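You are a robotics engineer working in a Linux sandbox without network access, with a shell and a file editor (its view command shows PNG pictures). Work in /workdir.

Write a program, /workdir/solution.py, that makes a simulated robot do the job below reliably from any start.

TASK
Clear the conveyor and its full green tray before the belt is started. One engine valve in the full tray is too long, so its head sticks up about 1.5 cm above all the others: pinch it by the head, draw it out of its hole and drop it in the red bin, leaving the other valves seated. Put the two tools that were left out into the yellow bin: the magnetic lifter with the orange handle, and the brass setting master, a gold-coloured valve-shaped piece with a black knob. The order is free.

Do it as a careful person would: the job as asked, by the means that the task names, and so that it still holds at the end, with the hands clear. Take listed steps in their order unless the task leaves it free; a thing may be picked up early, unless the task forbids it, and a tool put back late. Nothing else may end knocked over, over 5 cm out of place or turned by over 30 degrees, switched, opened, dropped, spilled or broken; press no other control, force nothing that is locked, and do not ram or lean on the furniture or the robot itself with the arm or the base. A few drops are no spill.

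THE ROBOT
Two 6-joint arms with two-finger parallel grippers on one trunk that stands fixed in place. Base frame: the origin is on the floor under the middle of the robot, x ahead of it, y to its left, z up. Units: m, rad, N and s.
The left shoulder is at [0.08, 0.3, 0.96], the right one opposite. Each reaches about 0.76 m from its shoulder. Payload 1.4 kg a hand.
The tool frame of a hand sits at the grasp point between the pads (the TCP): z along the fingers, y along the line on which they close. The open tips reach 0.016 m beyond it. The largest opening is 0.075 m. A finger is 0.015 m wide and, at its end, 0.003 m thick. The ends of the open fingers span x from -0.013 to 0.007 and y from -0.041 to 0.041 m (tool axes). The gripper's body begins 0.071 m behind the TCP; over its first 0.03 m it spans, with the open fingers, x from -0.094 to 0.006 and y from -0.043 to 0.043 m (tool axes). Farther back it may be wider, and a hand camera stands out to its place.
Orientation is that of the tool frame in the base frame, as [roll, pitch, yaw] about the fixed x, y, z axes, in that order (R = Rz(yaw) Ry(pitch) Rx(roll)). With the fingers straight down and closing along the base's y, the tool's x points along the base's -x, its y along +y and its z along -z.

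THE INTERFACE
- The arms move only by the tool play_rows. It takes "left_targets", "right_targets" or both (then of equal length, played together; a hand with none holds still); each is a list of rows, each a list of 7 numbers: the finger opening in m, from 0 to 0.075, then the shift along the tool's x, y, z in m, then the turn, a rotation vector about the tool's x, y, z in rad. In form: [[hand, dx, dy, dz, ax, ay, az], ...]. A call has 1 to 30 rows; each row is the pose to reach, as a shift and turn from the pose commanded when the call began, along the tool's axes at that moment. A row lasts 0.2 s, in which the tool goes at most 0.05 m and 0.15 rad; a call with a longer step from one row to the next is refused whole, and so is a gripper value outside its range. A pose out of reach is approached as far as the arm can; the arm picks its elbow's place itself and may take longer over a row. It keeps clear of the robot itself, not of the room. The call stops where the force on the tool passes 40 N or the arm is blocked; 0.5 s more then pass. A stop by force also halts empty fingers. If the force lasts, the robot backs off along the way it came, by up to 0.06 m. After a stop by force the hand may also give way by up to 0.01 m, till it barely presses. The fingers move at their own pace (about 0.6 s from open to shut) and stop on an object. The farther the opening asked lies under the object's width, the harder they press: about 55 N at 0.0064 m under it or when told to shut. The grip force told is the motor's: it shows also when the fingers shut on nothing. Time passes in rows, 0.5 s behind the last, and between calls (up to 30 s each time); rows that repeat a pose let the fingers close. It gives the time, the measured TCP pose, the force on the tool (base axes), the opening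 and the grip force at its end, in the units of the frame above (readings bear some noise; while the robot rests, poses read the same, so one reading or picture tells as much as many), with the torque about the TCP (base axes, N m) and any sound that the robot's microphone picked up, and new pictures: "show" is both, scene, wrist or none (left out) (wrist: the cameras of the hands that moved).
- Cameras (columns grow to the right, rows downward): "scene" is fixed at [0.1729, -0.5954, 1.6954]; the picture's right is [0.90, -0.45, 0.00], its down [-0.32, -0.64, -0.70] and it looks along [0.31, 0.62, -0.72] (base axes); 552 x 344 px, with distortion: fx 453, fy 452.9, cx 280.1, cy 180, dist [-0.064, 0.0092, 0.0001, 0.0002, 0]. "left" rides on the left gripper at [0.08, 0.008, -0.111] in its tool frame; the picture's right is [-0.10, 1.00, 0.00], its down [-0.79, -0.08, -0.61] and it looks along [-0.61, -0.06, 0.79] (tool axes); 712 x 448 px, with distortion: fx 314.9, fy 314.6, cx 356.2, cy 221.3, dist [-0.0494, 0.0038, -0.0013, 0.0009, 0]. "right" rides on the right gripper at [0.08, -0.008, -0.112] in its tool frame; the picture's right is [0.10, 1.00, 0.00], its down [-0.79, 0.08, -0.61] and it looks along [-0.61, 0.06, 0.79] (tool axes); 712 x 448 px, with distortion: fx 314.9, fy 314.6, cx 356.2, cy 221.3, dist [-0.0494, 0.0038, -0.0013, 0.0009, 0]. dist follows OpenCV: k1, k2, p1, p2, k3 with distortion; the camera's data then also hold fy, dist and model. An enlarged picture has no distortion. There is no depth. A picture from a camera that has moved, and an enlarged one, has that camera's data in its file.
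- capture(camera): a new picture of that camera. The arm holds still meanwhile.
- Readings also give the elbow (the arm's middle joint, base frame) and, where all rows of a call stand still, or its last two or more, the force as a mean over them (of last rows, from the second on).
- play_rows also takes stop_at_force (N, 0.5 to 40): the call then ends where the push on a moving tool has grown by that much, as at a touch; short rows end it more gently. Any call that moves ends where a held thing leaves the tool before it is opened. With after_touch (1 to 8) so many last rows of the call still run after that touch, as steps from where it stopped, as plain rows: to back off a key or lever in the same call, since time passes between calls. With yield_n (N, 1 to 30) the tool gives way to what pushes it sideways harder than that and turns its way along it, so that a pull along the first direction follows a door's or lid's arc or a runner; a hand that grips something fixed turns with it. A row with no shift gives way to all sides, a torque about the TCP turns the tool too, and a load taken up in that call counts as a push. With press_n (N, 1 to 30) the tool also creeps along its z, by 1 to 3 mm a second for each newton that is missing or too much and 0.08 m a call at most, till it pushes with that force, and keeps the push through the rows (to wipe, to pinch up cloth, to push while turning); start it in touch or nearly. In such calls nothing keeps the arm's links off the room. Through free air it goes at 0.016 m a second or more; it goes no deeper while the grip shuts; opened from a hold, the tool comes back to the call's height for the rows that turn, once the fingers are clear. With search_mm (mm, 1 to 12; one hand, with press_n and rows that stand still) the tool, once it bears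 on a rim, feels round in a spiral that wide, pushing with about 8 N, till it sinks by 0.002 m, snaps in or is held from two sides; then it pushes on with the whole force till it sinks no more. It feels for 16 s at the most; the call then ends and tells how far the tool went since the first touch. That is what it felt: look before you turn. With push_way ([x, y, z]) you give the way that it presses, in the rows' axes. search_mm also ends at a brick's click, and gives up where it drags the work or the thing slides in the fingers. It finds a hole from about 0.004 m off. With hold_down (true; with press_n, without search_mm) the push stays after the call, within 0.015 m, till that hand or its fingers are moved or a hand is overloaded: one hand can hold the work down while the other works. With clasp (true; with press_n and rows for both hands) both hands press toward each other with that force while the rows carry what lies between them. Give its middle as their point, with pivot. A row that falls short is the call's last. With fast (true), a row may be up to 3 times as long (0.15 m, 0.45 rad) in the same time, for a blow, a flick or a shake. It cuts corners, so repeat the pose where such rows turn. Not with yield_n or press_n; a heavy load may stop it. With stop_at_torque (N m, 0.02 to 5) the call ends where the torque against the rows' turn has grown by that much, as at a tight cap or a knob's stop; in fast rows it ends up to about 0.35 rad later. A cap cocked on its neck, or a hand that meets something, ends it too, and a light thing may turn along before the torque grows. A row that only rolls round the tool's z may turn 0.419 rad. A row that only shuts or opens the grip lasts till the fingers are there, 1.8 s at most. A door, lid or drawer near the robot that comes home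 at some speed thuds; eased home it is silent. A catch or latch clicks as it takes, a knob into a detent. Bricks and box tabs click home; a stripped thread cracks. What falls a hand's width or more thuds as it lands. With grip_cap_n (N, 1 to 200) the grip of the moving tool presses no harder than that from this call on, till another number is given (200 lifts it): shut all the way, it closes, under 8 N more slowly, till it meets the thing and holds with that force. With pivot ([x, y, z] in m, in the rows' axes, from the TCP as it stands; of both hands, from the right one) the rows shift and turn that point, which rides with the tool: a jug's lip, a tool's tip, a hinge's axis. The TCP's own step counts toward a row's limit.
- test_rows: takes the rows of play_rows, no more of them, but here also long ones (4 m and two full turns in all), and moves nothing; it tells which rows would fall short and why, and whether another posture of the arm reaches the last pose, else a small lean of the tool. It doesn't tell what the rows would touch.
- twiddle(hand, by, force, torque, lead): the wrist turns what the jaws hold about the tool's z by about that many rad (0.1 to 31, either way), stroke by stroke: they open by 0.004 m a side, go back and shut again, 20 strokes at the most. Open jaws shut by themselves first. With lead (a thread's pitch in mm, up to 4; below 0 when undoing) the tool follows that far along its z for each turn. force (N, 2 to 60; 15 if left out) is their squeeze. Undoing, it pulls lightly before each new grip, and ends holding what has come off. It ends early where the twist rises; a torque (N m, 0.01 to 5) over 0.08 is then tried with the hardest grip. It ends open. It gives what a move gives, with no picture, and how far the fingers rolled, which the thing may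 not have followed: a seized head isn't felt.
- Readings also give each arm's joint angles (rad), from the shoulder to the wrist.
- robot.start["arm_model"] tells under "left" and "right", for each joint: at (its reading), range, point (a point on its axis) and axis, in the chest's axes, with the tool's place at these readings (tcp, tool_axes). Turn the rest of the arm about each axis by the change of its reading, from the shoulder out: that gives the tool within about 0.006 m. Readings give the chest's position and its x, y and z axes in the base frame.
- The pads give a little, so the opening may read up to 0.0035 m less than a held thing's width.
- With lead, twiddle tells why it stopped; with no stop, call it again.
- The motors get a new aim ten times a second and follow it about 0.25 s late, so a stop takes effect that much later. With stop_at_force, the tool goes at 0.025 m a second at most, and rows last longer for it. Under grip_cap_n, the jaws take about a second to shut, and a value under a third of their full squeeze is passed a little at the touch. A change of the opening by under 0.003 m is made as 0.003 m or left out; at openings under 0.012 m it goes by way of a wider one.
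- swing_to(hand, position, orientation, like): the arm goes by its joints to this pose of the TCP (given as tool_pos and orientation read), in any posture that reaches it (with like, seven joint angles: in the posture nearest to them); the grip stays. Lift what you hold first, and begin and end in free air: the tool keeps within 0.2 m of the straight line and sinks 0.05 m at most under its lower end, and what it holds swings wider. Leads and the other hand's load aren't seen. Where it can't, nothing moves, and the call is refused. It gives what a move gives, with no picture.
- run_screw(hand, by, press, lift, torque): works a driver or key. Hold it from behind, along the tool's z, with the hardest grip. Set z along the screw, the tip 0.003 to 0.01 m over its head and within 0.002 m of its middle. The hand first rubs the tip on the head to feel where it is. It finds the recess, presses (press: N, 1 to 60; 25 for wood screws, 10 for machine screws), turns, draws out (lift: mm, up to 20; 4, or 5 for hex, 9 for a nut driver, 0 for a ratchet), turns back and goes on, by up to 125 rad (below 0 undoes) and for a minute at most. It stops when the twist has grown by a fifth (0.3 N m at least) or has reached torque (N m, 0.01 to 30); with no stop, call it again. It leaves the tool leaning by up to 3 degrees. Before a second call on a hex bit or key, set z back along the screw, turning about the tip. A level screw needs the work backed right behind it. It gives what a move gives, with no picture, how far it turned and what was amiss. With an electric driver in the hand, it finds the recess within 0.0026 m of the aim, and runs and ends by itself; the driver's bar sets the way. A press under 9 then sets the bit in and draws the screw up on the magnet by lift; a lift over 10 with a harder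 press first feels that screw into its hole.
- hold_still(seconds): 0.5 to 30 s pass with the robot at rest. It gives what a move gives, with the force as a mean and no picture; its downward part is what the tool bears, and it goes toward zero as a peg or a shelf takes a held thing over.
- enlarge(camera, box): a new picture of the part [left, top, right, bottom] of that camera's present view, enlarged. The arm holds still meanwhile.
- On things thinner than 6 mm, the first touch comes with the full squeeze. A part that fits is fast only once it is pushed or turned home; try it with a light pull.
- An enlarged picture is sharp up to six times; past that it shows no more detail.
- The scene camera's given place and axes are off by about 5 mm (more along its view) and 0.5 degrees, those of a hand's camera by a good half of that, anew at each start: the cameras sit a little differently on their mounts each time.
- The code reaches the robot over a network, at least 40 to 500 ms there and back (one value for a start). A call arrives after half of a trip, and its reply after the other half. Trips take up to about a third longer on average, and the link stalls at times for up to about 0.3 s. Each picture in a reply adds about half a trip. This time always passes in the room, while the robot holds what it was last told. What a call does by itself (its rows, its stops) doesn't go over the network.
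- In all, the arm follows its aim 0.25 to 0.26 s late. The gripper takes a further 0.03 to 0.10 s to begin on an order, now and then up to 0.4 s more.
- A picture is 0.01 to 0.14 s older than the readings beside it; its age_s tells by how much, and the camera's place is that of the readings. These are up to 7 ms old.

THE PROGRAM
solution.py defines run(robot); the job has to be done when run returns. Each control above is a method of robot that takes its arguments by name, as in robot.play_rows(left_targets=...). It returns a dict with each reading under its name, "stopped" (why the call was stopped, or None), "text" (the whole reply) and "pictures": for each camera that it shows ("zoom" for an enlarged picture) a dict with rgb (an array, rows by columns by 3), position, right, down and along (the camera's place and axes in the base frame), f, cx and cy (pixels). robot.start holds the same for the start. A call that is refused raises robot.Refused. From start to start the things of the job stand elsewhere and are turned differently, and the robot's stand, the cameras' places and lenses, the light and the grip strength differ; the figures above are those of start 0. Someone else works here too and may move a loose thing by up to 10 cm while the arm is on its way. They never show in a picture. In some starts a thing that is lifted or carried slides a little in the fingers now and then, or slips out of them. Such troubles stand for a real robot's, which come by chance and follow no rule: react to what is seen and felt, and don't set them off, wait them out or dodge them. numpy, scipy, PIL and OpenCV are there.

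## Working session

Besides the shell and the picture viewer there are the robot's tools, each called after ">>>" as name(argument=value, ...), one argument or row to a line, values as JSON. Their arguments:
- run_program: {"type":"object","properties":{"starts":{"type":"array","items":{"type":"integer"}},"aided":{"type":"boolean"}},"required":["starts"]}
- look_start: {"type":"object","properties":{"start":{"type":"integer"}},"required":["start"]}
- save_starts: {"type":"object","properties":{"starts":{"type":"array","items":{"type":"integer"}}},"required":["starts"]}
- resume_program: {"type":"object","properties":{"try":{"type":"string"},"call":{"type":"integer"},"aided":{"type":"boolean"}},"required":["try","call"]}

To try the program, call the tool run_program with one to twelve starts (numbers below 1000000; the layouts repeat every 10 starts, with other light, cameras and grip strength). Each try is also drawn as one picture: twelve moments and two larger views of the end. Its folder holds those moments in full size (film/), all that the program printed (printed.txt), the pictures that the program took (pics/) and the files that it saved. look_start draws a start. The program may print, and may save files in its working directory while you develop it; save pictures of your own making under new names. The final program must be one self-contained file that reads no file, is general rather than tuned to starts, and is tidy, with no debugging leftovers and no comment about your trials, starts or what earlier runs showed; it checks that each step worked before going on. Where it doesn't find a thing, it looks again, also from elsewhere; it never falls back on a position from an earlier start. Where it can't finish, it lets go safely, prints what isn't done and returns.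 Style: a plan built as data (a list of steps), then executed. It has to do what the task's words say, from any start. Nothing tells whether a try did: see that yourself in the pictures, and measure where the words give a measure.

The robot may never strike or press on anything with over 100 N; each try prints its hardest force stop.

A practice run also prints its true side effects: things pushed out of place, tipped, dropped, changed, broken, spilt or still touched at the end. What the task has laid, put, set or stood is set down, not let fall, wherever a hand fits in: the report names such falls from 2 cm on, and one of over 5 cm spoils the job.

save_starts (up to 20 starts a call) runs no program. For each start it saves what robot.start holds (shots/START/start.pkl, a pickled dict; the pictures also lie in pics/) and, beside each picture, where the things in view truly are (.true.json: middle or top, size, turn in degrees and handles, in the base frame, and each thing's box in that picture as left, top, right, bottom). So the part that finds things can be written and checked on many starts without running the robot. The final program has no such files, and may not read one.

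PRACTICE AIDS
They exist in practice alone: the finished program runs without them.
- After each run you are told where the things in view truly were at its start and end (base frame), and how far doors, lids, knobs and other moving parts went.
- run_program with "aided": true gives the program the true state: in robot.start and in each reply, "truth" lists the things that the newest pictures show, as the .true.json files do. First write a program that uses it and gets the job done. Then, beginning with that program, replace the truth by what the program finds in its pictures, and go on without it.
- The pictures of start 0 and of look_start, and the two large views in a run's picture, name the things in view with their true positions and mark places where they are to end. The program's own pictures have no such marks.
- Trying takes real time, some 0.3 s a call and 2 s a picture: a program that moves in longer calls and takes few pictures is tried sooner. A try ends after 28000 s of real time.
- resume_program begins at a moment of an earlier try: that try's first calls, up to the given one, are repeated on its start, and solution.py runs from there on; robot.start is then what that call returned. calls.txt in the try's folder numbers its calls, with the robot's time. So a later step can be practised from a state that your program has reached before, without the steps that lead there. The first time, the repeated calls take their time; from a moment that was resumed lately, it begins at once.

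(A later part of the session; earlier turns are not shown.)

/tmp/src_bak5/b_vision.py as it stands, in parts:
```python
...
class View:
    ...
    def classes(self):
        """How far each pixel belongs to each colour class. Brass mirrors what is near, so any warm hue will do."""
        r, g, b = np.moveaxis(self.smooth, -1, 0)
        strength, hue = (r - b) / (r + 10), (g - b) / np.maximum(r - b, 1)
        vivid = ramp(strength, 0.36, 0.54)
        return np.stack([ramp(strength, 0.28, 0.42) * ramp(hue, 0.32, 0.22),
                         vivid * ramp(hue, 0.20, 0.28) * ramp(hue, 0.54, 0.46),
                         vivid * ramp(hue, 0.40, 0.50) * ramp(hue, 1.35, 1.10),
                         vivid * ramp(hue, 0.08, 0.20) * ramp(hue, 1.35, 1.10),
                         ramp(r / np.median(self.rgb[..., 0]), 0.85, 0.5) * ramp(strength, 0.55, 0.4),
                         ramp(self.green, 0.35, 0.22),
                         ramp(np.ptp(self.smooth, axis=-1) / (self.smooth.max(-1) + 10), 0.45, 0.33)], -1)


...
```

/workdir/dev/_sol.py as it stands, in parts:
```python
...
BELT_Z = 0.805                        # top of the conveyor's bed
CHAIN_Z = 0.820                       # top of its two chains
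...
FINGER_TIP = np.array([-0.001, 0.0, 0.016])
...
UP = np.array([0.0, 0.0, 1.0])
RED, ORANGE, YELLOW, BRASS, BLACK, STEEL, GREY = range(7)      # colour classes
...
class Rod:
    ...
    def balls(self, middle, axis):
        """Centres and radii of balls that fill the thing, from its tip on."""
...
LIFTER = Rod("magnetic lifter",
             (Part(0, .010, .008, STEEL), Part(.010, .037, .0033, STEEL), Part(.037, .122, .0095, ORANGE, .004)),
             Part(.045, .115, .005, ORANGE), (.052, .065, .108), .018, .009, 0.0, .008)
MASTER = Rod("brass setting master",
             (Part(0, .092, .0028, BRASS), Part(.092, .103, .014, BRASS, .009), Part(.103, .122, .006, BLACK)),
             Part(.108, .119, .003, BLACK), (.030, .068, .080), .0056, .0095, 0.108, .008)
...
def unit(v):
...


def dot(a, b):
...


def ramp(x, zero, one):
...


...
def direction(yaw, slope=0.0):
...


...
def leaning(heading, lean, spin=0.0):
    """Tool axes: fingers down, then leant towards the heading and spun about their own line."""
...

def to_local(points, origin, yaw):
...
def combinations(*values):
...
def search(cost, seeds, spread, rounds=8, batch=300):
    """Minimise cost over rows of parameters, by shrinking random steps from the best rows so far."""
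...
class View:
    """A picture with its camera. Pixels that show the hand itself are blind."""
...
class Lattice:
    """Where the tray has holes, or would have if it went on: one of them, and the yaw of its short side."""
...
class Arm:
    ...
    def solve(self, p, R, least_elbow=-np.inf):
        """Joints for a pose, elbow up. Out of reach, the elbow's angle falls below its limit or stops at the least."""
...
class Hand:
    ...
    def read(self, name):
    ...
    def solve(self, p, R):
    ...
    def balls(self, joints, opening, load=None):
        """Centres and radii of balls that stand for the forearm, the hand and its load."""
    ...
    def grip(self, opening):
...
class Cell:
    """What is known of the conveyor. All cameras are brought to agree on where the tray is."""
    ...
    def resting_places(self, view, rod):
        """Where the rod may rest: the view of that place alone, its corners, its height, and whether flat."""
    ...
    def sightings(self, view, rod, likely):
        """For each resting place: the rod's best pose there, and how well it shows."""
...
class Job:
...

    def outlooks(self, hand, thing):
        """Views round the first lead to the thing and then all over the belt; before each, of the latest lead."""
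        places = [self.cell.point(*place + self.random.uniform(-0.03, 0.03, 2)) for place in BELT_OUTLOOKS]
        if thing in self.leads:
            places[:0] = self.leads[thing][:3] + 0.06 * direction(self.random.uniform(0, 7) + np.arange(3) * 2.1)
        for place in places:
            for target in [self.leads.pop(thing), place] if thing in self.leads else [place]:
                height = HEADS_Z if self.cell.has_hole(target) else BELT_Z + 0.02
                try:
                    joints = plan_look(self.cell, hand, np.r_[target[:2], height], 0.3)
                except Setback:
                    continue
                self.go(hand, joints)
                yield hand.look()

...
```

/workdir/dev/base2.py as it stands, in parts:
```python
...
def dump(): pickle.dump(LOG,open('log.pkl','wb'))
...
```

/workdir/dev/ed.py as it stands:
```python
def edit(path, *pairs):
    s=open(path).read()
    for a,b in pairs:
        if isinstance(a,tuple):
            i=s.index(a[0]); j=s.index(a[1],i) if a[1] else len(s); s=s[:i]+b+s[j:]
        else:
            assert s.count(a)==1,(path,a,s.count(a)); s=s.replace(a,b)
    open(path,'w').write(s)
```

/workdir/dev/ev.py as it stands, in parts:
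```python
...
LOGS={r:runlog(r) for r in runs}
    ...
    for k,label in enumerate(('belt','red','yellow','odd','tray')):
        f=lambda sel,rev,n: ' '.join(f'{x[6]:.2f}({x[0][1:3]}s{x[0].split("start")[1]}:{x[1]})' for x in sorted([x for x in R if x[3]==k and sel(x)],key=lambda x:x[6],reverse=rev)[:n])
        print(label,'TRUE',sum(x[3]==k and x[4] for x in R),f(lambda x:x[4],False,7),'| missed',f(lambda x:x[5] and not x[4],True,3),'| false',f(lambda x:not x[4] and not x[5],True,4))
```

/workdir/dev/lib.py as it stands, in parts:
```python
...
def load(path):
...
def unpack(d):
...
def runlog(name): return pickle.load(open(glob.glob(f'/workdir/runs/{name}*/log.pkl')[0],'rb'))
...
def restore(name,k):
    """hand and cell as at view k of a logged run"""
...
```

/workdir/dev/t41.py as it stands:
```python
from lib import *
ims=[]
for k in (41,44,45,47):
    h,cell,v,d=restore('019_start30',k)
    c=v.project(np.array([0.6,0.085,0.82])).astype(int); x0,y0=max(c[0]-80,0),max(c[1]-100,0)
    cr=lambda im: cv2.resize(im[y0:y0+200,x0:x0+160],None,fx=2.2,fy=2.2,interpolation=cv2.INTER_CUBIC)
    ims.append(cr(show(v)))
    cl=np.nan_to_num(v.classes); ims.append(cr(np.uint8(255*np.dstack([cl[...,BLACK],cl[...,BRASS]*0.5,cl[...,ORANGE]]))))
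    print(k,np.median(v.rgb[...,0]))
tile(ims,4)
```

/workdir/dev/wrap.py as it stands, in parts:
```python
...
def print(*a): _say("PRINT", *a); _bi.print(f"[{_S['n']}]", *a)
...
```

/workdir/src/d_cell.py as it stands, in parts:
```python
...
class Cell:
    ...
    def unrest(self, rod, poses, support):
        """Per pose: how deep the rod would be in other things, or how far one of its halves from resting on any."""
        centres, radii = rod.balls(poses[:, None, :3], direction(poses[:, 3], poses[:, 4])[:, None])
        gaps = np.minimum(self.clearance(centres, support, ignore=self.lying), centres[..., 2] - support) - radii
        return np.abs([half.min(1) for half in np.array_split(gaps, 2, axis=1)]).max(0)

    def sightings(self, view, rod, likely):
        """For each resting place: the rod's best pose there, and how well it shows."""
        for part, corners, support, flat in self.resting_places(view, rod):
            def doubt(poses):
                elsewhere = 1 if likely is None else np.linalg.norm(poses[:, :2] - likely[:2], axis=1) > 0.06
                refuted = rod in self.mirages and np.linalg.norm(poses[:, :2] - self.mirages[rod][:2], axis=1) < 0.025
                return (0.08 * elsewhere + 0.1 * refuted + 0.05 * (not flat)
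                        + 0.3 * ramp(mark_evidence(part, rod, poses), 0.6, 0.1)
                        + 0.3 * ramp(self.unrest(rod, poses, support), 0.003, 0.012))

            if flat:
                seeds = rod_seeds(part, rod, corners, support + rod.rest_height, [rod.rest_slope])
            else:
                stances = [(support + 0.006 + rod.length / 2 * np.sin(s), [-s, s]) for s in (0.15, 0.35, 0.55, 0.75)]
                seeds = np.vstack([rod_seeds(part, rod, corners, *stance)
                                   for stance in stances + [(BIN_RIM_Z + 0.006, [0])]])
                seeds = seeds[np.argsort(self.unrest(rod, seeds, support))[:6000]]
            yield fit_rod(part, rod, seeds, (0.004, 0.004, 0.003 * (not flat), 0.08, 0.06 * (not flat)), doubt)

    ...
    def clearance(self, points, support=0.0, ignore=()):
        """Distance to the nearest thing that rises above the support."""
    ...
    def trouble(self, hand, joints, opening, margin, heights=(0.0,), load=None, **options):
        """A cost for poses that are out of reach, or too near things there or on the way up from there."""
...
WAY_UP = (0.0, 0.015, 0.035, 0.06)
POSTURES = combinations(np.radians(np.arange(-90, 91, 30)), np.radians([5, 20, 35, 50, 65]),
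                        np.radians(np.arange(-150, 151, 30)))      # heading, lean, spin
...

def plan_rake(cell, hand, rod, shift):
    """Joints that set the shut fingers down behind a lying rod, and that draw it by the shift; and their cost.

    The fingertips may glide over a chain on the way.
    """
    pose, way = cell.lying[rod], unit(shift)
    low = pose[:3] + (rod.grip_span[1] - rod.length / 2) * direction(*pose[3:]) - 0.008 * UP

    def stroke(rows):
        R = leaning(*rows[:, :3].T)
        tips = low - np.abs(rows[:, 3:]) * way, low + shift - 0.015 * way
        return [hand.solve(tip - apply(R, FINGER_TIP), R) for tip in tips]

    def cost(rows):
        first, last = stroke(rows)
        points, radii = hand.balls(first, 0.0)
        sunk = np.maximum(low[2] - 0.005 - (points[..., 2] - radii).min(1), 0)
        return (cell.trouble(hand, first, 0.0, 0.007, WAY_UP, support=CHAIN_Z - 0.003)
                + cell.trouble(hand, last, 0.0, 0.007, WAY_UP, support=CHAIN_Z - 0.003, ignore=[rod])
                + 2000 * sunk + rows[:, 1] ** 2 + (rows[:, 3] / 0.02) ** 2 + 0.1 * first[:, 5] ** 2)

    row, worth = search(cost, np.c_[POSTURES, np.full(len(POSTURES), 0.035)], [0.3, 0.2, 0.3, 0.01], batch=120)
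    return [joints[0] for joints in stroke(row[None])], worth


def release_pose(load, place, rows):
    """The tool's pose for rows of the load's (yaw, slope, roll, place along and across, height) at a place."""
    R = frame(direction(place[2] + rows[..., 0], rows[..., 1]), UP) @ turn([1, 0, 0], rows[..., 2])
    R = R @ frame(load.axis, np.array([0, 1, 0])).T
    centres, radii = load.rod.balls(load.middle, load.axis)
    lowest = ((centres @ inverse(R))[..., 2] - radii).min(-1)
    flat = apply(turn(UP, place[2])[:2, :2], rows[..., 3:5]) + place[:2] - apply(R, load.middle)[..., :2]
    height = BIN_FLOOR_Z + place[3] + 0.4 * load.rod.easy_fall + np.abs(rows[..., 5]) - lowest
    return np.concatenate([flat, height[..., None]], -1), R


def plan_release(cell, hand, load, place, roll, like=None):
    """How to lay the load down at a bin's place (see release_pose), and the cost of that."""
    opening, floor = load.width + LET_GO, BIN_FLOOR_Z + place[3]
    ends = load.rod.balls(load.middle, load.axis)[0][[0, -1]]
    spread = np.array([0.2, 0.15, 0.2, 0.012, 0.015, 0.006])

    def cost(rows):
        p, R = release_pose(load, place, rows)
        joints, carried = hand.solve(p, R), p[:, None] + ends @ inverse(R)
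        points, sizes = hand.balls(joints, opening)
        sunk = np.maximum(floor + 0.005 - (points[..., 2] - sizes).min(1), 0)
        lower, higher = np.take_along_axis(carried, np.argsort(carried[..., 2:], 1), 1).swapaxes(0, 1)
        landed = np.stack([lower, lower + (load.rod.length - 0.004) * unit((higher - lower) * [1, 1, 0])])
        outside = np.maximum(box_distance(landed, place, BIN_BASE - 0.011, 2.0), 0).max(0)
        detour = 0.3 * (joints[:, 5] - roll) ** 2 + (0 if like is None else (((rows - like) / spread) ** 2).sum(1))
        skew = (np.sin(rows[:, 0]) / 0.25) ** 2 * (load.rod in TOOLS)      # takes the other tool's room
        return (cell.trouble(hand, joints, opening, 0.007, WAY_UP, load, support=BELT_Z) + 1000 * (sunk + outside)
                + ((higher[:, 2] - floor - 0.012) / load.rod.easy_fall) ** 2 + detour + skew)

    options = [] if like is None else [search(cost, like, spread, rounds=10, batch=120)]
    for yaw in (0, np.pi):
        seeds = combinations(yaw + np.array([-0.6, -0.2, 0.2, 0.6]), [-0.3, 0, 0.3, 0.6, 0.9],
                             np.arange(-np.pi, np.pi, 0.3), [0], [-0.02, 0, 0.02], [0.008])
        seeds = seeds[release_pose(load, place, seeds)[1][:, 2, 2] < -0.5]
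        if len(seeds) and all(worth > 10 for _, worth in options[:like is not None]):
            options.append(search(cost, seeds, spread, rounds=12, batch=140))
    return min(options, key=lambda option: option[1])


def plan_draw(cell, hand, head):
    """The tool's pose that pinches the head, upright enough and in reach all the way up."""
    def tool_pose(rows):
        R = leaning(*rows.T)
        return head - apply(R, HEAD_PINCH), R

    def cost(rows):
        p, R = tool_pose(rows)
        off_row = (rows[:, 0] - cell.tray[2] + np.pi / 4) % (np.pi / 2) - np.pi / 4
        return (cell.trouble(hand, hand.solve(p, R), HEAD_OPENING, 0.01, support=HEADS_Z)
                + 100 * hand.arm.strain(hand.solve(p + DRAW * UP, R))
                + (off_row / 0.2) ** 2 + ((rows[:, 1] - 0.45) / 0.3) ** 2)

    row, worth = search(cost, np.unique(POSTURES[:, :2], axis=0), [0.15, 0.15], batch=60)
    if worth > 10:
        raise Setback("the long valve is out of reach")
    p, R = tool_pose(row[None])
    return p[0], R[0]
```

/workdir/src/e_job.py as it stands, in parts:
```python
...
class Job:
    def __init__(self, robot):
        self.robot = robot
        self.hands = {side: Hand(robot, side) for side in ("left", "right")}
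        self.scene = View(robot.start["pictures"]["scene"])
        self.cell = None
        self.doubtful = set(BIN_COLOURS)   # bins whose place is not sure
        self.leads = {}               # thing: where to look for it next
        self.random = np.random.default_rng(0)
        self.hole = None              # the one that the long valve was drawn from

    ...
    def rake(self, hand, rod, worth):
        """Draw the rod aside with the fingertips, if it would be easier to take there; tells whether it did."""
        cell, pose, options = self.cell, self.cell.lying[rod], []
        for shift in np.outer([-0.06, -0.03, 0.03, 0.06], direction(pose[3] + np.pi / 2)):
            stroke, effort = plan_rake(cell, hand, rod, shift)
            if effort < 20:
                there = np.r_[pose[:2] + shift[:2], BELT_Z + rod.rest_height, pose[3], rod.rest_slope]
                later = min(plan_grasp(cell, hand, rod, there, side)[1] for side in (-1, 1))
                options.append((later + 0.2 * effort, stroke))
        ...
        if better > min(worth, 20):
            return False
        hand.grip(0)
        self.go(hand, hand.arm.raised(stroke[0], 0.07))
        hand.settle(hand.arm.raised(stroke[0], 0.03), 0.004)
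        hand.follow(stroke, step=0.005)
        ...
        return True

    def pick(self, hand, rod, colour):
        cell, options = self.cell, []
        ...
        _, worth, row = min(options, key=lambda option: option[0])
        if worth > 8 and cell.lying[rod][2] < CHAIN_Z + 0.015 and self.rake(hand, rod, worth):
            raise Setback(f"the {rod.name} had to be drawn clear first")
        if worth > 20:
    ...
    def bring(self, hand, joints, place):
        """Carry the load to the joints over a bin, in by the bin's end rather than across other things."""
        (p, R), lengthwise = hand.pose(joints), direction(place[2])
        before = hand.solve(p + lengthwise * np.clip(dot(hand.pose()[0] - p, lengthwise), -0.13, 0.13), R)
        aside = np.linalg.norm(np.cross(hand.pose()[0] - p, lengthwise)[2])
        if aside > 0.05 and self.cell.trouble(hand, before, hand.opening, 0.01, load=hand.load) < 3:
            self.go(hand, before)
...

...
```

```bash
cd /workdir/dev; python3 - <<'E'
from ed import edit
edit('../src/b_vision.py',
("""        vivid = ramp(strength, 0.36, 0.54)
""","""        vivid = ramp(strength, 0.36, 0.54)
        around = cv2.morphologyEx(cv2.blur(self.rgb[..., 0], (3, 3)), cv2.MORPH_CLOSE, np.ones((35, 35))) + 1
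        dull = ramp(r / np.maximum(np.median(self.rgb[..., 0]), 0.7 * around), 0.85, 0.5) * ramp(strength, 0.55, 0.4)
"""),
("ramp(r / np.median(self.rgb[..., 0]), 0.85, 0.5) * ramp(strength, 0.55, 0.4),","np.maximum(dull, ramp(r / around, 0.55, 0.38)),"))
edit('../src/d_cell.py',
(("        gaps = np.minimum(self.clearance(centres, support, ignore=self.lying)","\n    def sightings"),
"""        bare, cluttered = (np.minimum(self.clearance(centres, support, ignore), centres[..., 2] - support) - radii
                           for ignore in (self.lying, [rod]))
        halves = np.array_split([bare, cluttered], 2, axis=-1)
        return np.abs([half.min(-1) for half in halves]).max(0).min(0)
"""))
E
python3 t41.py; python3 t40.py; python3 t42.py 2>&1 | grep -v Warn | awk '{print $1,$2,$NF}' | tr '\n' ';'
```

```text
41 54.0
44 53.0
45 61.0
47 56.0
41 [([0.59, 0.084, 0.819, -1.628, 0.108], np.float64(0.59)), ([0.59, 0.084, 0.819, -1.624, 0.16], np.float64(0.55))] 8.0
     open [ 0.59   0.081  0.82   4.683 -0.119] 0.59 [0.004] [1.]
     masked [ 0.589  0.084  0.824  4.669 -0.011] 0.58 [0.003] [1.]
42 [([0.589, 0.092, 0.819, 1.529, 0.108], np.float64(0.38)), ([0.589, 0.092, 0.817, 1.539, 0.173], np.float64(0.34))] 7.2
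     open [ 0.598  0.086  0.824  4.613 -0.092] 0.34 [0.002] [0.]
     masked [ 0.586  0.073  0.825  4.689 -0.182] 0.34 [0.012] [0.]
43 [([0.591, 0.104, 0.819, 1.546, 0.108], np.float64(0.38)), ([0.591, 0.132, 0.849, -1.172, 0.812], np.float64(0.32))] 7.2
     open [0.597 0.087 0.824 4.544 0.059] 0.36 [0.009] [0.]
     masked [ 0.589  0.087  0.827  4.675 -0.122] 0.37 [0.005] [0.]
44 [([0.589, 0.08, 0.819, -1.626, 0.108], np.float64(0.53)), ([0.589, 0.08, 0.818, -1.634, 0.156], np.float64(0.48))] 6.8
     open [ 0.598  0.086  0.827  4.599 -0.008] 0.55 [0.003] [1.]
     masked [ 0.598  0.086  0.83   4.609 -0.084] 0.48 [0.004] [1.]
45 [([0.59, 0.083, 0.82, -1.628, 0.108], np.float64(0.52)), ([0.59, 0.082, 0.818, -1.631, 0.102], np.float64(0.48))] 7.6
     open [ 0.601  0.089  0.826  4.582 -0.012] 0.55 [0.004] [1.]
     masked [ 0.602  0.088  0.827  4.575 -0.11 ] 0.48 [0.003] [1.]
46 [([0.592, 0.084, 0.812, -1.622, 0.108], np.float64(0.6)), ([0.591, 0.081, 0.817, -1.601, -0.166], np.float64(0.56))] 9.0
     open [ 0.598  0.086  0.826  4.536 -0.045] 0.53 [0.002] [1.]
     masked [ 0.591  0.084  0.828  4.679 -0.155] 0.57 [0.007] [1.]
47 [([0.586, 0.081, 0.819, -1.628, 0.108], np.float64(0.6)), ([0.587, 0.081, 0.818, -1.644, 0.149], np.float64(0.55))] 9.1
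     open [ 0.586  0.08   0.822  4.674 -0.007] 0.6 [0.007] [1.]
     masked [ 0.597  0.086  0.824  4.601 -0.089] 0.5 [0.001] [1.]
48 [([0.59, 0.083, 0.814, -1.623, 0.108], np.float64(0.62)), ([0.59, 0.085, 0.82, -1.633, 0.167], np.float64(0.55))] 8.6
     open [ 0.589  0.084  0.828  4.687 -0.114] 0.59 [0.007] [1.]
     masked [ 0.589  0.084  0.824  4.678 -0.022] 0.58 [0.003] [1.]
49 [([0.591, 0.105, 0.819, 1.518, 0.108], np.float64(0.39)), ([0.542, 0.093, 0.846, 1.389, 0.548], np.float64(0.31))] 6.6
     open [ 0.6    0.086  0.826  4.646 -0.18 ] 0.38 [0.007] [0.]
     masked [ 0.59   0.086  0.827  4.679 -0.074] 0.37 [0.003] [0.]
50 [([0.584, 0.082, 0.82, -1.602, 0.108], np.float64(0.5)), ([0.595, 0.084, 0.82, -1.558, -0.13], np.float64(0.43))] 6.8
     open [ 0.597  0.083  0.827  4.568 -0.047] 0.6 [0.001] [1.]
     masked [ 0.585  0.084  0.83   4.781 -0.034] 0.48 [0.013] [1.]
012_start1 28 1.0;012_start3 37 0.96;012_start4 31 0.99;012_start6 22 1.0;013_start10 23 1.0;013_start11 22 1.0;013_start12 22 1.0;013_start5 25 0.69;013_start7 22 0.94;013_start9 24 1.0;014_start13 24 1.0;014_start14 23 1.0;014_start15 24 0.9;014_start16 25 1.0;014_start17 23 1.0;014_start18 24 1.0;014_start19 48 0.92;014_start20 25 1.0;015_start19 24 1.0;015_start21 23 1.0;015_start22 26 1.0;015_start23 26 1.0;015_start24 24 0.99;015_start25 34 0.95;015_start26 28 0.94;015_start27 22 1.0;016_start28 26 1.0;016_start30 43 1.0;017_start30 60 none;018_start30 24 0.95;018_start33 26 1.0;018_start34 23 0.49;018_start35 23 1.0;018_start36 33 1.0;018_start37 22 1.0;018_start39 22 1.0;019_start30 41 1.0;019_start33 48 none;
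```

View /tmp/m.png

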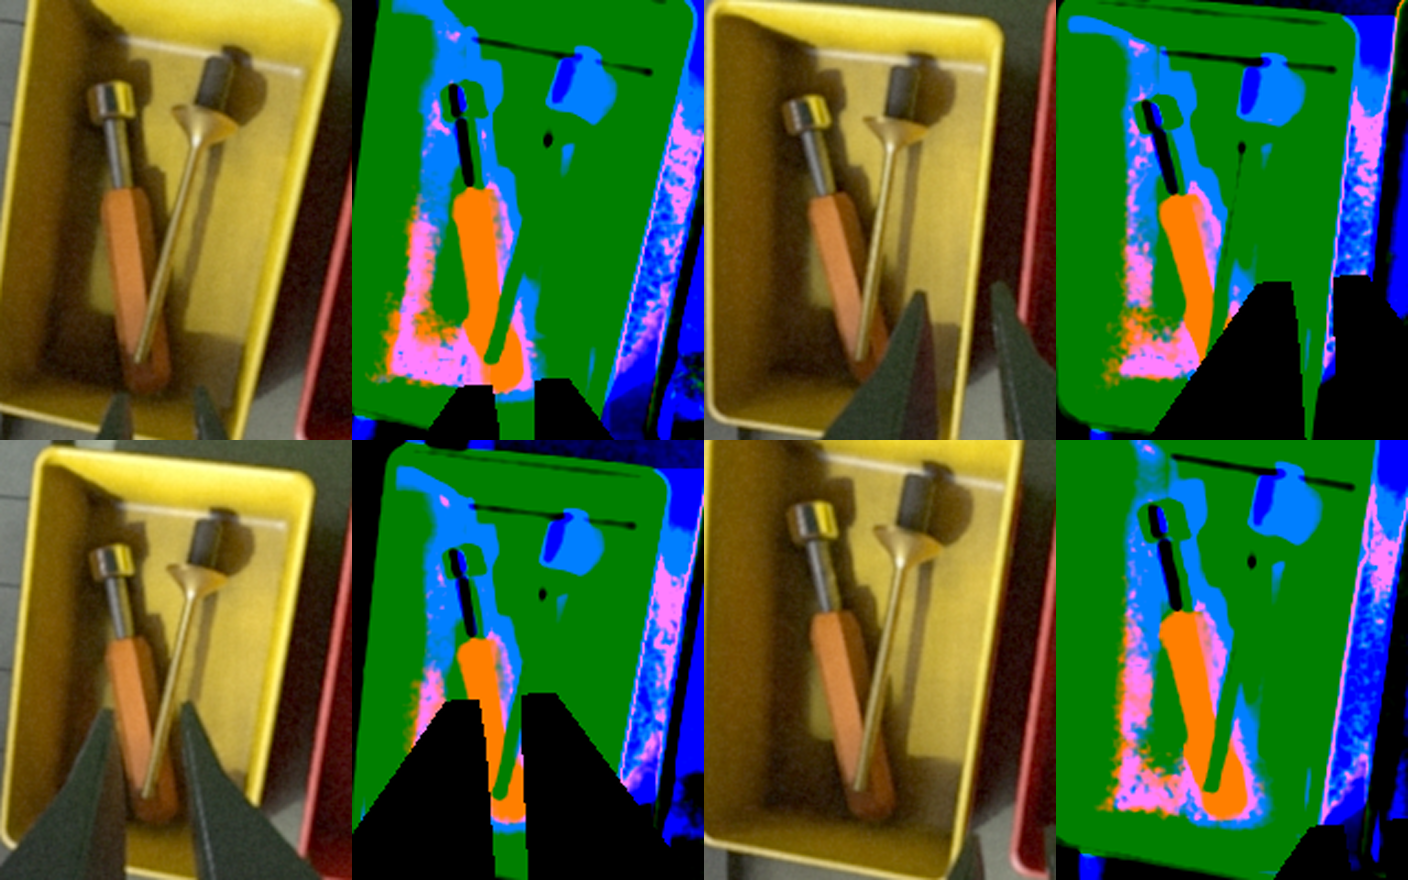

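```bash
cd /workdir/dev; cp ../src/b_vision.py /tmp/b_varB.py; (RUNS="015 018 019_start30" timeout 570 python3 ev.py brass 2>&1 | grep -v Warn)
```

```text
(no output)
```

```bash
cd /workdir/dev; pkill -f ev.py; cat > ev2.py <<'E'
# like ev.py for the master, on hand views that show the yellow bin, with variants of the BLACK class
from lib import *
import _sol, ev
from multiprocessing import Pool
V=sys.argv[1]
src=open('/workdir/src/b_vision.py').read()
if V=='A': src=src.replace("np.maximum(dull, ramp(r / around, 0.55, 0.38))","dull")
if V=='O': src=src.replace("np.maximum(dull, ramp(r / around, 0.55, 0.38))","dull").replace("0.7 * around","0")
if V=='C': src=src.replace("np.maximum(dull, ramp(r / around, 0.55, 0.38))","np.maximum(dull, 0.5 * ramp(r / around, 0.55, 0.38))")
ns=dict(vars(_sol)); exec(src,ns); View.classes=ns['View'].classes
jobs=[]
for r in ev.runs:
    last=0
    for i,d in enumerate(ev.LOGS[r]['views']):
        if d['cell'] and len(d['cell']['bins'])==2 and d.get('side')=='left' and not d['load'] and d['where'].endswith('outlooks') and np.linalg.norm(d['pose'][0][:2]-d['cell']['bins']['yellow'][:2])<0.2 and not (r=='019_start30' and i>50): jobs.append((r,i,MASTER.name))
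t=time.time()
with Pool(2) as P: R=[x for o in P.map(ev.work,jobs) for x in o]
print(V,len(jobs),'views',round(time.time()-t),'s')
for k,label in enumerate(('belt','red','yellow','odd')):
    f=lambda sel,rev,n: ' '.join(f'{x[6]:.2f}({x[0][1:3]}s{x[0].split("start")[1]}:{x[1]})' for x in sorted([x for x in R if x[3]==k and sel(x)],key=lambda x:x[6],reverse=rev)[:n])
    print(label,'TRUE',sum(x[3]==k and x[4] for x in R),f(lambda x:x[4],False,7),'| missed',f(lambda x:x[5] and not x[4],True,3),'| false',f(lambda x:not x[4] and not x[5],True,5))
E
export OMP_NUM_THREADS=1 OPENBLAS_NUM_THREADS=1; (for v in O A B C; do RUNS="014 015 016 018 019_start30" python3 ev2.py $v 2>&1 | grep -v Warn; done) > /tmp/ev2.txt; cat /tmp/ev2.txt
```

```text
Still running in the background as job /tmp/bash_jobs.1000/cfda53c612dc (pid 8190).
```

```bash
cd /workdir/dev; cat /tmp/ev2.txt; grep -n "rake\|PRINT\|truth\|STOP" ../runs/019_start36/dbg.txt | head -80; cat calls.py; cat sab2.py
```

```text
1:[  0    0.0]   truth long engine valve [0.582, -0.238, 0.881] -180.0 1
2:[  0    0.0]   truth reject bin [0.488, 0.129, 0.835] -90.0 0
3:[  0    0.0]   truth brass setting master [0.468, 0.268, 0.814] 180.0 84
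4:[  0    0.0]   truth rework bin [0.608, 0.13, 0.835] -90.0 0
5:[  0    0.0]   truth magnetic lifter [0.59, 0.327, 0.814] 180.0 90
85:[ 39  218.6]   truth magnetic lifter [0.578, 0.328, 0.882] -179.0 90
90:[ 41  228.5]   truth magnetic lifter [0.444, 0.41, 0.891] -175.0 97
91:[ 42  230.5]   truth magnetic lifter [0.448, 0.409, 0.846] -176.0 98
92:[ 43  231.5]   truth magnetic lifter [0.446, 0.409, 0.838] -176.0 98
94:[ 44  233.1]   truth magnetic lifter [0.439, 0.401, 0.814] -90.0 90
99:[ 47  237.7] PRINT put the lifter into the yellow bin: sabotaged
121:[ 54  289.5]   truth magnetic lifter [0.494, 0.396, 0.814] -129.0 90
122:[ 55  291.5] PRINT put the lifter into the yellow bin: the magnetic lifter had to be drawn clear first
143:[ 69  350.2]   truth magnetic lifter [0.49, 0.395, 0.893] -169.0 90
148:[ 71  360.4]   truth magnetic lifter [0.589, 0.281, 0.906] -19.0 93
149:[ 72  362.6]   truth magnetic lifter [0.585, 0.145, 0.894] -23.0 94
150:[ 73  363.6]   truth magnetic lifter [0.581, 0.146, 0.893] -23.0 94
158:[ 75  370.9]   truth magnetic lifter [0.591, 0.139, 0.894] -16.0 94
159:[ 76  371.9]   truth magnetic lifter [0.592, 0.138, 0.896] -16.0 94
166:[ 78  378.1]   truth magnetic lifter [0.612, 0.129, 0.832] -18.0 94
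167:[ 79  379.3]   truth magnetic lifter [0.611, 0.127, 0.825] -20.0 95
172:[ 81  384.1]   truth magnetic lifter [0.615, 0.126, 0.818] -93.0 90
199:[ 96  451.9]   truth brass setting master [0.466, 0.268, 0.814] 179.0 83
201:[ 97  454.1]   truth reject bin [0.488, 0.127, 0.835] -89.0 0
202:[ 97  454.1]   truth brass setting master [0.463, 0.267, 0.897] 178.0 83
207:[ 99  464.4]   truth brass setting master [0.446, 0.299, 0.891] 179.0 87
208:[100  466.5]   truth brass setting master [0.447, 0.299, 0.846] 179.0 87
209:[101  467.4]   truth brass setting master [0.444, 0.299, 0.838] 179.0 87
211:[102  469.0]   truth brass setting master [0.449, 0.286, 0.814] 178.0 84
216:[105  473.6] PRINT put the master into the yellow bin: sabotaged
236:[112  525.7] PRINT put the master into the yellow bin: the left arm fell short of its aim
237:[113  527.7] PRINT put the master into the yellow bin: the left arm fell short of its aim
257:[121  574.4] PRINT put the master into the yellow bin: the left arm fell short of its aim
258:[122  576.5] PRINT put the master into the yellow bin: the left arm fell short of its aim
278:[130  623.0] PRINT put the master into the yellow bin: the left arm fell short of its aim
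279:[131  625.0] PRINT put the master into the yellow bin: the left arm fell short of its aim
299:[139  671.7] PRINT put the master into the yellow bin: the left arm fell short of its aim
300:[140  676.5] PRINT take the left hand away: the left arm fell short of its aim
301:[141  678.4] PRINT not done: put the master into the yellow bin
from lib import *
L=runlog(sys.argv[1]); a,b=int(sys.argv[2]),int(sys.argv[3])
for n,where,h,k,o in L['calls']:
    if a<=n<=b:
        rows=np.array(k[h+'_targets']); print(n,where,len(rows),'last',rows[-1],'\n   pos',o[h+'_tool_pos'],'F',o[h+'_contact_force'],'J',o[h+'_joint angles'],o['stopped'])
        if len(sys.argv)>4: print(o['text'][:600])

# ======== DEV SABOTAGE 2: lets a tool go at a chosen awkward place (cell across, along, yaw, height) ========
_put = Job.put
def _put2(job, hand, colour):
    if "todo" not in _S:
        _S["todo"] = dict(_CASES[int(abs(job.robot.start["pictures"]["scene"]["position"][0]) * 1e5) % 1 + _PICK(job)])
    load = hand.load; todo = _S["todo"].pop(load.rod.name[:4], None)
    if todo is None: return _put(job, hand, colour)
    x, y, yaw, h = todo; place = np.r_[job.cell.point(x - 0.372, y + 0.124)[:2], np.pi / 2 + yaw, h]
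    row, _ = plan_release(job.cell, hand, load, place, hand.joints[5]); row[3:5] = 0; row[0] = np.pi * np.round(row[0] / np.pi); row[5] = 0
    joints = hand.solve(*release_pose(load, place, row)); job.go(hand, hand.arm.raised(joints, 0.05)); hand.settle(joints, 0.003)
    hand.release(load.width + 0.012); hand.follow([hand.arm.raised(hand.joints, 0.08)], step=0.015); hand.grip(0); hand.look()
    hand.lost[load.rod] = hand.pose()[0]; _say("SABOTAGE", load.rod.name, todo); raise Setback("sabotaged")
Job.put = _put2
def _PICK(job):
    y = job.robot.start["truth"]; y = [t["centre"][1] for t in y if t["name"] == "reject bin"][0]
    return int(round((y - 0.079) / 0.05))
```

```bash
cd /workdir/dev; sed -n 216,240p ../runs/019_start36/dbg.txt; python3 calls.py 019_start36 108 114; python3 calls.py 019_start36 50 56; ls ../runs/019_start36; cat /tmp/ev2.txt
```

```text
[105  473.6] PRINT put the master into the yellow bin: sabotaged
[107  477.9] view 37 stow>find_rod>outlooks [0.4363 0.2709 0.9983] 0.0
[107  477.9] fit_bin 0 [ 0.5003  0.1292  1.5412 -0.0032] 0.63
[107  477.9] fit_bin 2 [ 0.6151  0.1337  1.5609 -0.001 ] 0.86
[107  477.9] fit_rod brass  [0.4606 0.2829 0.8145 1.4866 0.108 ] 0.61
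[107  477.9] fit_rod brass  [0.4606 0.2828 0.8148 1.493  0.1687] 0.63
[107  477.9] plan_grasp left [ 0.08    0.0112  0.2156  0.1168 -1.      0.0176] 13.68
[107  477.9] plan_release [ 0.0713  0.1206 -1.65   -0.0035  0.0121 -0.0004] z [ 0.08 -0.09 -0.99] 4.02
[107  477.9] plan_grasp left [ 0.08    0.0099 -0.3138  0.0887  1.      0.0176] 13.01
[107  477.9] plan_release [-0.0362  0.0136  1.466   0.0012  0.016   0.0006] z [ 0.09 -0.3  -0.95] 2.95
[107  477.9] plan_grasp left [ 0.0754  0.0062  0.076  -0.0003 -1.      0.0356] 0.95
[107  477.9] plan_grasp left [ 0.0743  0.0068 -0.1679 -0.0172  1.      0.0356] 1.49
[107  477.9] plan_grasp left [ 0.0745  0.0065  0.0587 -0.0032 -1.      0.0336] 1.09
[107  477.9] plan_grasp left [ 0.08    0.0057 -0.0915  0.0052  1.      0.0356] 1.4
[107  477.9] plan_grasp left [ 0.0787  0.0125  0.1131  0.3624 -1.      0.0354] 57.51
[107  477.9] plan_grasp left [ 0.0654  0.0073 -0.076   0.0026  1.      0.0356] 59.05
[107  477.9] plan_grasp left [ 0.08    0.0101  0.123  -0.2346 -1.      0.0356] 59.33
[107  477.9] plan_grasp left [ 0.08    0.0098 -0.0929 -0.2179  1.      0.0356] 59.64
[108  509.4] grip 0 -> 0.0 41.6
[111  520.3] settle 1 calls err [ 0.1 -0.1  1.3] 0.4 F [0.8 0.2 1.5]
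[112  525.7] PRINT put the master into the yellow bin: the left arm fell short of its aim
[113  527.7] PRINT put the master into the yellow bin: the left arm fell short of its aim
[116  532.6] view 38 stow>find_rod>outlooks [0.4444 0.3214 1.0017] 0.0
[116  532.6] fit_bin 0 [ 0.4942  0.1366  1.5791 -0.0001] 0.22
[116  532.6] fit_bin 2 [ 0.6137  0.1281  1.5133 -0.    ] 0.2
108 stow>pick>rake 3 last [0. 0. 0. 0. 0. 0. 0.] 
   pos [0.4224, 0.2756, 0.9993] F [2.4, 0.6, -0.4] J [0.304, 0.257, 0.0, 1.527, 1.297, 1.831, -1.578] None
109 stow>pick>rake>go 19 last [ 0.    -0.012 -0.05   0.066  0.144 -0.163 -1.756] 
   pos [0.3813, 0.2958, 0.9363] F [-0.5, -0.8, 1.5] J [0.052, 0.258, 0.0, 1.695, 1.073, 1.625, -0.082] None
110 stow>pick>rake>go 18 last [ 0.    -0.033  0.006  0.043  0.188  0.08  -1.662] 
   pos [0.4188, 0.2987, 0.8973] F [0.4, -1.7, 1.3] J [-0.185, 0.272, 0.0, 1.885, 0.838, 1.422, 1.351] None
111 stow>pick>rake 5 last [ 0.    -0.005  0.007  0.04   0.001  0.006 -0.   ] 
   pos [0.4194, 0.2993, 0.8582] F [0.8, 0.2, 1.5] J [-0.185, 0.333, 0.0, 1.974, 0.686, 1.422, 1.351] None
112 stow>pick>rake 23 last [ 0.    -0.002 -0.067  0.044 -0.002  0.007 -0.001] 
   pos [0.4273, 0.2963, 0.8368] F [-15.4, 3.6, 13.9] J [-0.169, 0.593, 0.0, 1.676, 0.972, 1.433, 1.353] None
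113 back_off 6 last [ 0.     0.012  0.005 -0.075 -0.    -0.    -0.   ] 
   pos [0.4719, 0.293, 0.8875] F [-0.7, -0.2, -1.9] J [-0.148, 0.487, 0.0, 1.623, 0.904, 1.422, 1.388] None
114 back_off 2 last [ 0.     0.003 -0.004 -0.026 -0.    -0.    -0.   ] 
   pos [0.4718, 0.293, 0.9143] F [-0.5, -0.2, -3.1] J [-0.148, 0.463, 0.0, 1.553, 0.998, 1.421, 1.389] None
50 stow>pick>rake 3 last [0. 0. 0. 0. 0. 0. 0.] 
   pos [0.4278, 0.3713, 1.0037] F [1.8, 0.3, 0.4] J [0.023, 0.22, 0.0, 1.552, 1.251, 1.798, -1.792] None
51 stow>pick>rake>go 18 last [ 0.     0.001 -0.057  0.064  0.126 -0.153 -1.668] 
   pos [0.3811, 0.4006, 0.9458] F [-3.8, -0.8, -0.4] J [-0.237, 0.279, 0.0, 1.63, 1.096, 1.604, -0.387] None
52 stow>pick>rake>go 18 last [ 0.    -0.021  0.017  0.047  0.193  0.069 -1.681] 
   pos [0.4101, 0.4173, 0.9035] F [-1.4, -1.2, 0.6] J [-0.506, 0.377, 0.0, 1.716, 0.937, 1.391, 1.031] None
53 stow>pick>rake 5 last [ 0.    -0.003  0.007  0.039  0.002  0.003  0.001] 
   pos [0.4106, 0.4175, 0.8634] F [0.3, 0.4, 1.7] J [-0.506, 0.431, 0.0, 1.806, 0.791, 1.391, 1.033] None
54 stow>pick>rake 23 last [ 0.     0.    -0.067  0.044 -0.     0.006  0.002] 
   pos [0.4811, 0.4123, 0.8308] F [-7.2, -4.2, 0.2] J [-0.415, 0.7, 0.0, 1.517, 0.805, 1.401, 1.127] None
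55 stow>pick>rake 6 last [ 0.     0.009 -0.015 -0.083 -0.    -0.    -0.   ] 
   pos [0.4804, 0.4108, 0.9045] F [-4.4, -1.8, -2.8] J [-0.414, 0.632, 0.0, 1.325, 1.087, 1.401, 1.129] None
56 stow>find_rod>outlooks>go 9 last [ 0.    -0.021  0.053 -0.109  0.018  0.115 -0.653] 
   pos [0.4156, 0.4474, 1.0048] F [3.1, 2.4, 0.8] J [-0.635, 0.363, 0.0, 1.382, 1.353, 1.262, 1.545] None
calls.txt
dbg.txt
film
film.png
log.pkl
pics
printed.txt
solution.py
```

```bash
cd /workdir/dev; python3 - <<'E'
from ed import edit
edit('../src/d_cell.py',
(("def plan_rake(","def release_pose"),
'''def plan_rake(cell, hand, rod, shift):
    """Joints that set the shut fingers down behind a lying rod and draw it by the shift, and their cost."""
    pose, way = cell.lying[rod], unit(shift)
    low = pose[:3] + (rod.grip_span[1] - rod.length / 2) * direction(*pose[3:]) - 0.008 * UP
    end = low + shift - 0.015 * way

    def cost(rows):
        R = leaning(*rows[:, :3].T)
        first, last = (hand.solve(tip - R @ FINGER_TIP, R) for tip in (low - np.abs(rows[:, 3:]) * way, end))
        points, radii = hand.balls(first, 0.0)
        sunk = np.maximum(low[2] - 0.005 - (points[..., 2] - radii).min(1), 0)
        return (cell.trouble(hand, first, 0.0, 0.007, WAY_UP, support=CHAIN_Z - 0.003)
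                + cell.trouble(hand, last, 0.0, 0.007, WAY_UP, support=CHAIN_Z - 0.003, ignore=[rod])
                + 2000 * sunk + rows[:, 1] ** 2 + (rows[:, 3] / 0.02) ** 2 + 0.1 * first[:, 5] ** 2)

    row, worth = search(cost, np.c_[POSTURES, np.full(len(POSTURES), 0.035)], [0.3, 0.2, 0.3, 0.01], batch=120)
    R, tips = leaning(*row[:3]), np.linspace(low - abs(row[3]) * way, end, 16)
    tips[cell.clearance(tips, BELT_Z, cell.lying) < 0, 2] = max(low[2], CHAIN_Z - 0.001)      # glide over a chain
    return hand.solve(tips - R @ FINGER_TIP, R), worth


'''),
(("    options = [] if like is None else [search(cost, like, spread","def plan_draw"),
'''    options = [] if like is None else [search(cost, like, spread, rounds=10, batch=120)]
    if options and options[0][1] < 10:
        return options[0]
    for yaw in (0, np.pi):
        seeds = combinations(yaw + np.array([-0.6, -0.2, 0.2, 0.6]), [-0.3, 0, 0.3, 0.6, 0.9],
                             np.arange(-np.pi, np.pi, 0.3), [0], [-0.02, 0, 0.02], [0.008])
        seeds = seeds[release_pose(load, place, seeds)[1][:, 2, 2] < -0.5]
        if len(seeds):
            options.append(search(cost, seeds, spread, rounds=12, batch=140))
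    return min(options, key=lambda option: option[1])


'''))
edit('../src/e_job.py',
("""        self.random = np""","""        self.raked = set()            # rods that the fingertips have tried to draw clear
        self.random = np"""),
("""            return False
        hand.grip(0)
""","""            return False
        self.raked.add(rod)
        hand.grip(0)
"""),
("""        if worth > 8 and cell.lying[rod][2] < CHAIN_Z + 0.015 and self.rake(hand, rod, worth):
""","""        awkward = worth > (20 if rod in self.raked else 8)
        if awkward and cell.lying[rod][2] < CHAIN_Z + 0.015 and self.rake(hand, rod, worth):
"""),
("""        (p, R), lengthwise = hand.pose(joints), direction(place[2])
        before = hand.solve(p + lengthwise * np.clip(dot(hand.pose()[0] - p, lengthwise), -0.13, 0.13), R)
        aside = np.linalg.norm(np.cross(hand.pose()[0] - p, lengthwise)[2])
        if aside > 0.05 and""","""        p, R = hand.pose(joints)
        along, aside = to_local(hand.pose()[0], p, place[2])
        before = hand.solve(p + np.clip(along, -0.13, 0.13) * direction(place[2]), R)
        if abs(aside) > 0.05 and"""))
E
python3 - <<'E'
import os; os.chdir('/workdir/dev')
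import sys; sys.path.insert(0,'.')
from lib import *
h,cell,v,d=restore('019_start36',37); cell.lying[MASTER]=np.array([0.4606,0.2828,0.8148,1.493,0.1687])
st,e=plan_rake(cell,h,MASTER,np.array([0.03,0,0])); p,R=h.pose(st); print(e); print(p+R@FINGER_TIP)
E
cat /tmp/ev2.txt
```

```text
3.014442383392674
[[0.432 0.29  0.819]
 [0.435 0.29  0.819]
 [0.438 0.29  0.819]
 [0.441 0.29  0.819]
 [0.444 0.29  0.819]
 [0.446 0.29  0.808]
 [0.449 0.29  0.808]
 [0.452 0.29  0.808]
 [0.455 0.29  0.808]
 [0.458 0.29  0.808]
 [0.461 0.29  0.808]
 [0.464 0.29  0.808]
 [0.467 0.29  0.808]
 [0.47  0.29  0.808]
 [0.473 0.29  0.808]
 [0.476 0.29  0.808]]
```

```bash
cd /workdir; tail -5 runs/019_start36/solution.py; cat /tmp/ev2.txt; ps aux | grep ev2 | head
```

```text
def _PICK(job):
    y = job.robot.start["truth"]; y = [t["centre"][1] for t in y if t["name"] == "reject bin"][0]
    return int(round((y - 0.079) / 0.05))
PLAN = PLAN[:6]
_CASES = [dict(magn=(0.657, 0.28, 0, 0.012), bras=(0.652, 0.26, 0, 0.012)), dict(magn=(0.437, 0.36, 0, 0.012), bras=(0.438, 0.25, 0, 0.012)), dict(magn=(0.685, 0.28, 0, 0.018), bras=(0.60, 0.175, 0.1, 0.07))]
agent     8288  0.0  0.0   4320  2612 ?        S    00:27   0:00 grep ev2
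```

```bash
cat /tmp/ev2.txt; ps aux | grep "ev2.py" | head -4
```

```text
agent     8611  0.0  0.0   4320  2704 ?        S    00:37   0:00 grep ev2.py
```

```bash
kill -- -$(cat /tmp/bash_jobs.1000/cfda53c612dc/pid); pkill -f ev2.py; cd /workdir/dev; cat > t43.py <<'E'
from lib import *
runs=[os.path.basename(os.path.dirname(p)) for p in sorted(glob.glob('/workdir/runs/01[2-9]*/log.pkl'))]
out=[]
for r in runs:
    L=runlog(r); prev=None
    for i,d in enumerate(L['views'][:-1]):
        if prev and prev.get('load') and prev['where'].endswith('put') and d['where'].endswith('outlooks') and not d['load'] and d['side']=='left':
            out.append((r,i,prev['load'][0],d['view'],L['views'][i+1]['cell'],d['truth']['brass setting master']['centre']))
        prev=d
pickle.dump(out,open('/tmp/post2.pkl','wb')); print(len(out))
E
python3 t43.py; cat > ev2.py <<'E'
from lib import *
import _sol
from multiprocessing import Pool
V=sys.argv[1]
src=open('/workdir/src/b_vision.py').read(); full="np.maximum(dull, ramp(r / around, 0.55, 0.38))"
if V=='A': src=src.replace(full,"dull")
if V=='O': src=src.replace(full,"dull").replace("0.7 * around","0")
if V=='C': src=src.replace(full,"np.maximum(dull, 0.5 * ramp(r / around, 0.55, 0.38))")
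ns=dict(vars(_sol)); exec(src,ns); View.classes=ns['View'].classes
D=pickle.load(open('/tmp/post2.pkl','rb'))
def work(k):
    r,i,who,pv,c,tc=D[k]; v=unpack(pv); cell=Cell(Lattice(c['origin'],c['yaw']),c['corner']); cell.bins={n:np.r_[p,0][:4] for n,p in c['bins'].items()}
    cell.lying={LIFTER:c['lying'][LIFTER.name]} if LIFTER.name in c['lying'] else {}
    yb=cell.bins['yellow']; inbin=np.linalg.norm(np.array(tc[:2])-yb[:2])<0.06
    places=list(cell.resting_places(v,MASTER)); cell.resting_places=lambda *a:[places[1+list(cell.bins).index('yellow')]]
    (pose,fit),=cell.sightings(v,MASTER,yb)
    return r,i,inbin,fit
t=time.time()
with Pool(2) as P: R=P.map(work,range(len(D)))
f=lambda s,rev: ' '.join(f'{x[3]:.2f}({x[0][1:3]}s{x[0].split("start")[1]}:{x[1]})' for x in sorted([x for x in R if x[2]==s],key=lambda x:x[3],reverse=rev)[:8])
print(V,round(time.time()-t),'TRUE',f(True,False),'\n   FALSE',f(False,True),flush=True)
E
export OMP_NUM_THREADS=1 OPENBLAS_NUM_THREADS=1; for v in O A B C; do timeout 140 python3 ev2.py $v 2>&1 | grep -v Warn; done
```

```text
75
O 79 TRUE 0.04(19s30:41) 0.34(17s30:60) 0.42(16s28:26) 0.42(15s24:24) 0.45(13s11:22) 0.45(13s7:22) 0.45(15s19:24) 0.45(12s4:31) 
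   FALSE 0.35(18s30:14) 0.33(13s9:16) 0.31(18s35:14) 0.31(17s29:22) 0.29(15s25:26) 0.28(15s21:15) 0.28(12s6:14) 0.28(14s16:17)
A 76 TRUE 0.35(19s30:41) 0.42(15s24:24) 0.43(17s30:60) 0.45(13s11:22) 0.45(13s7:22) 0.45(15s19:24) 0.45(12s4:31) 0.46(18s34:23) 
   FALSE 0.35(18s30:14) 0.33(13s9:16) 0.31(18s35:14) 0.31(17s29:22) 0.29(15s25:26) 0.28(15s21:15) 0.28(12s6:14) 0.28(14s16:17)
B 76 TRUE 0.49(17s30:60) 0.51(14s19:48) 0.52(13s5:25) 0.54(15s22:26) 0.54(15s19:24) 0.55(18s34:23) 0.55(13s12:22) 0.56(15s23:26) 
   FALSE 0.37(13s7:14) 0.37(17s29:22) 0.36(17s25:19) 0.36(13s9:16) 0.36(14s18:16) 0.36(15s19:16) 0.36(15s24:16) 0.36(19s30:26)
C 77 TRUE 0.46(17s30:60) 0.48(15s24:24) 0.49(14s19:48) 0.50(13s5:25) 0.50(19s30:41) 0.51(18s34:23) 0.52(15s19:24) 0.52(14s16:25) 
   FALSE 0.34(17s29:22) 0.33(13s9:16) 0.32(14s14:15) 0.32(14s20:17) 0.31(18s38:15) 0.30(14s15:14) 0.30(12s6:14) 0.29(14s16:17)
```

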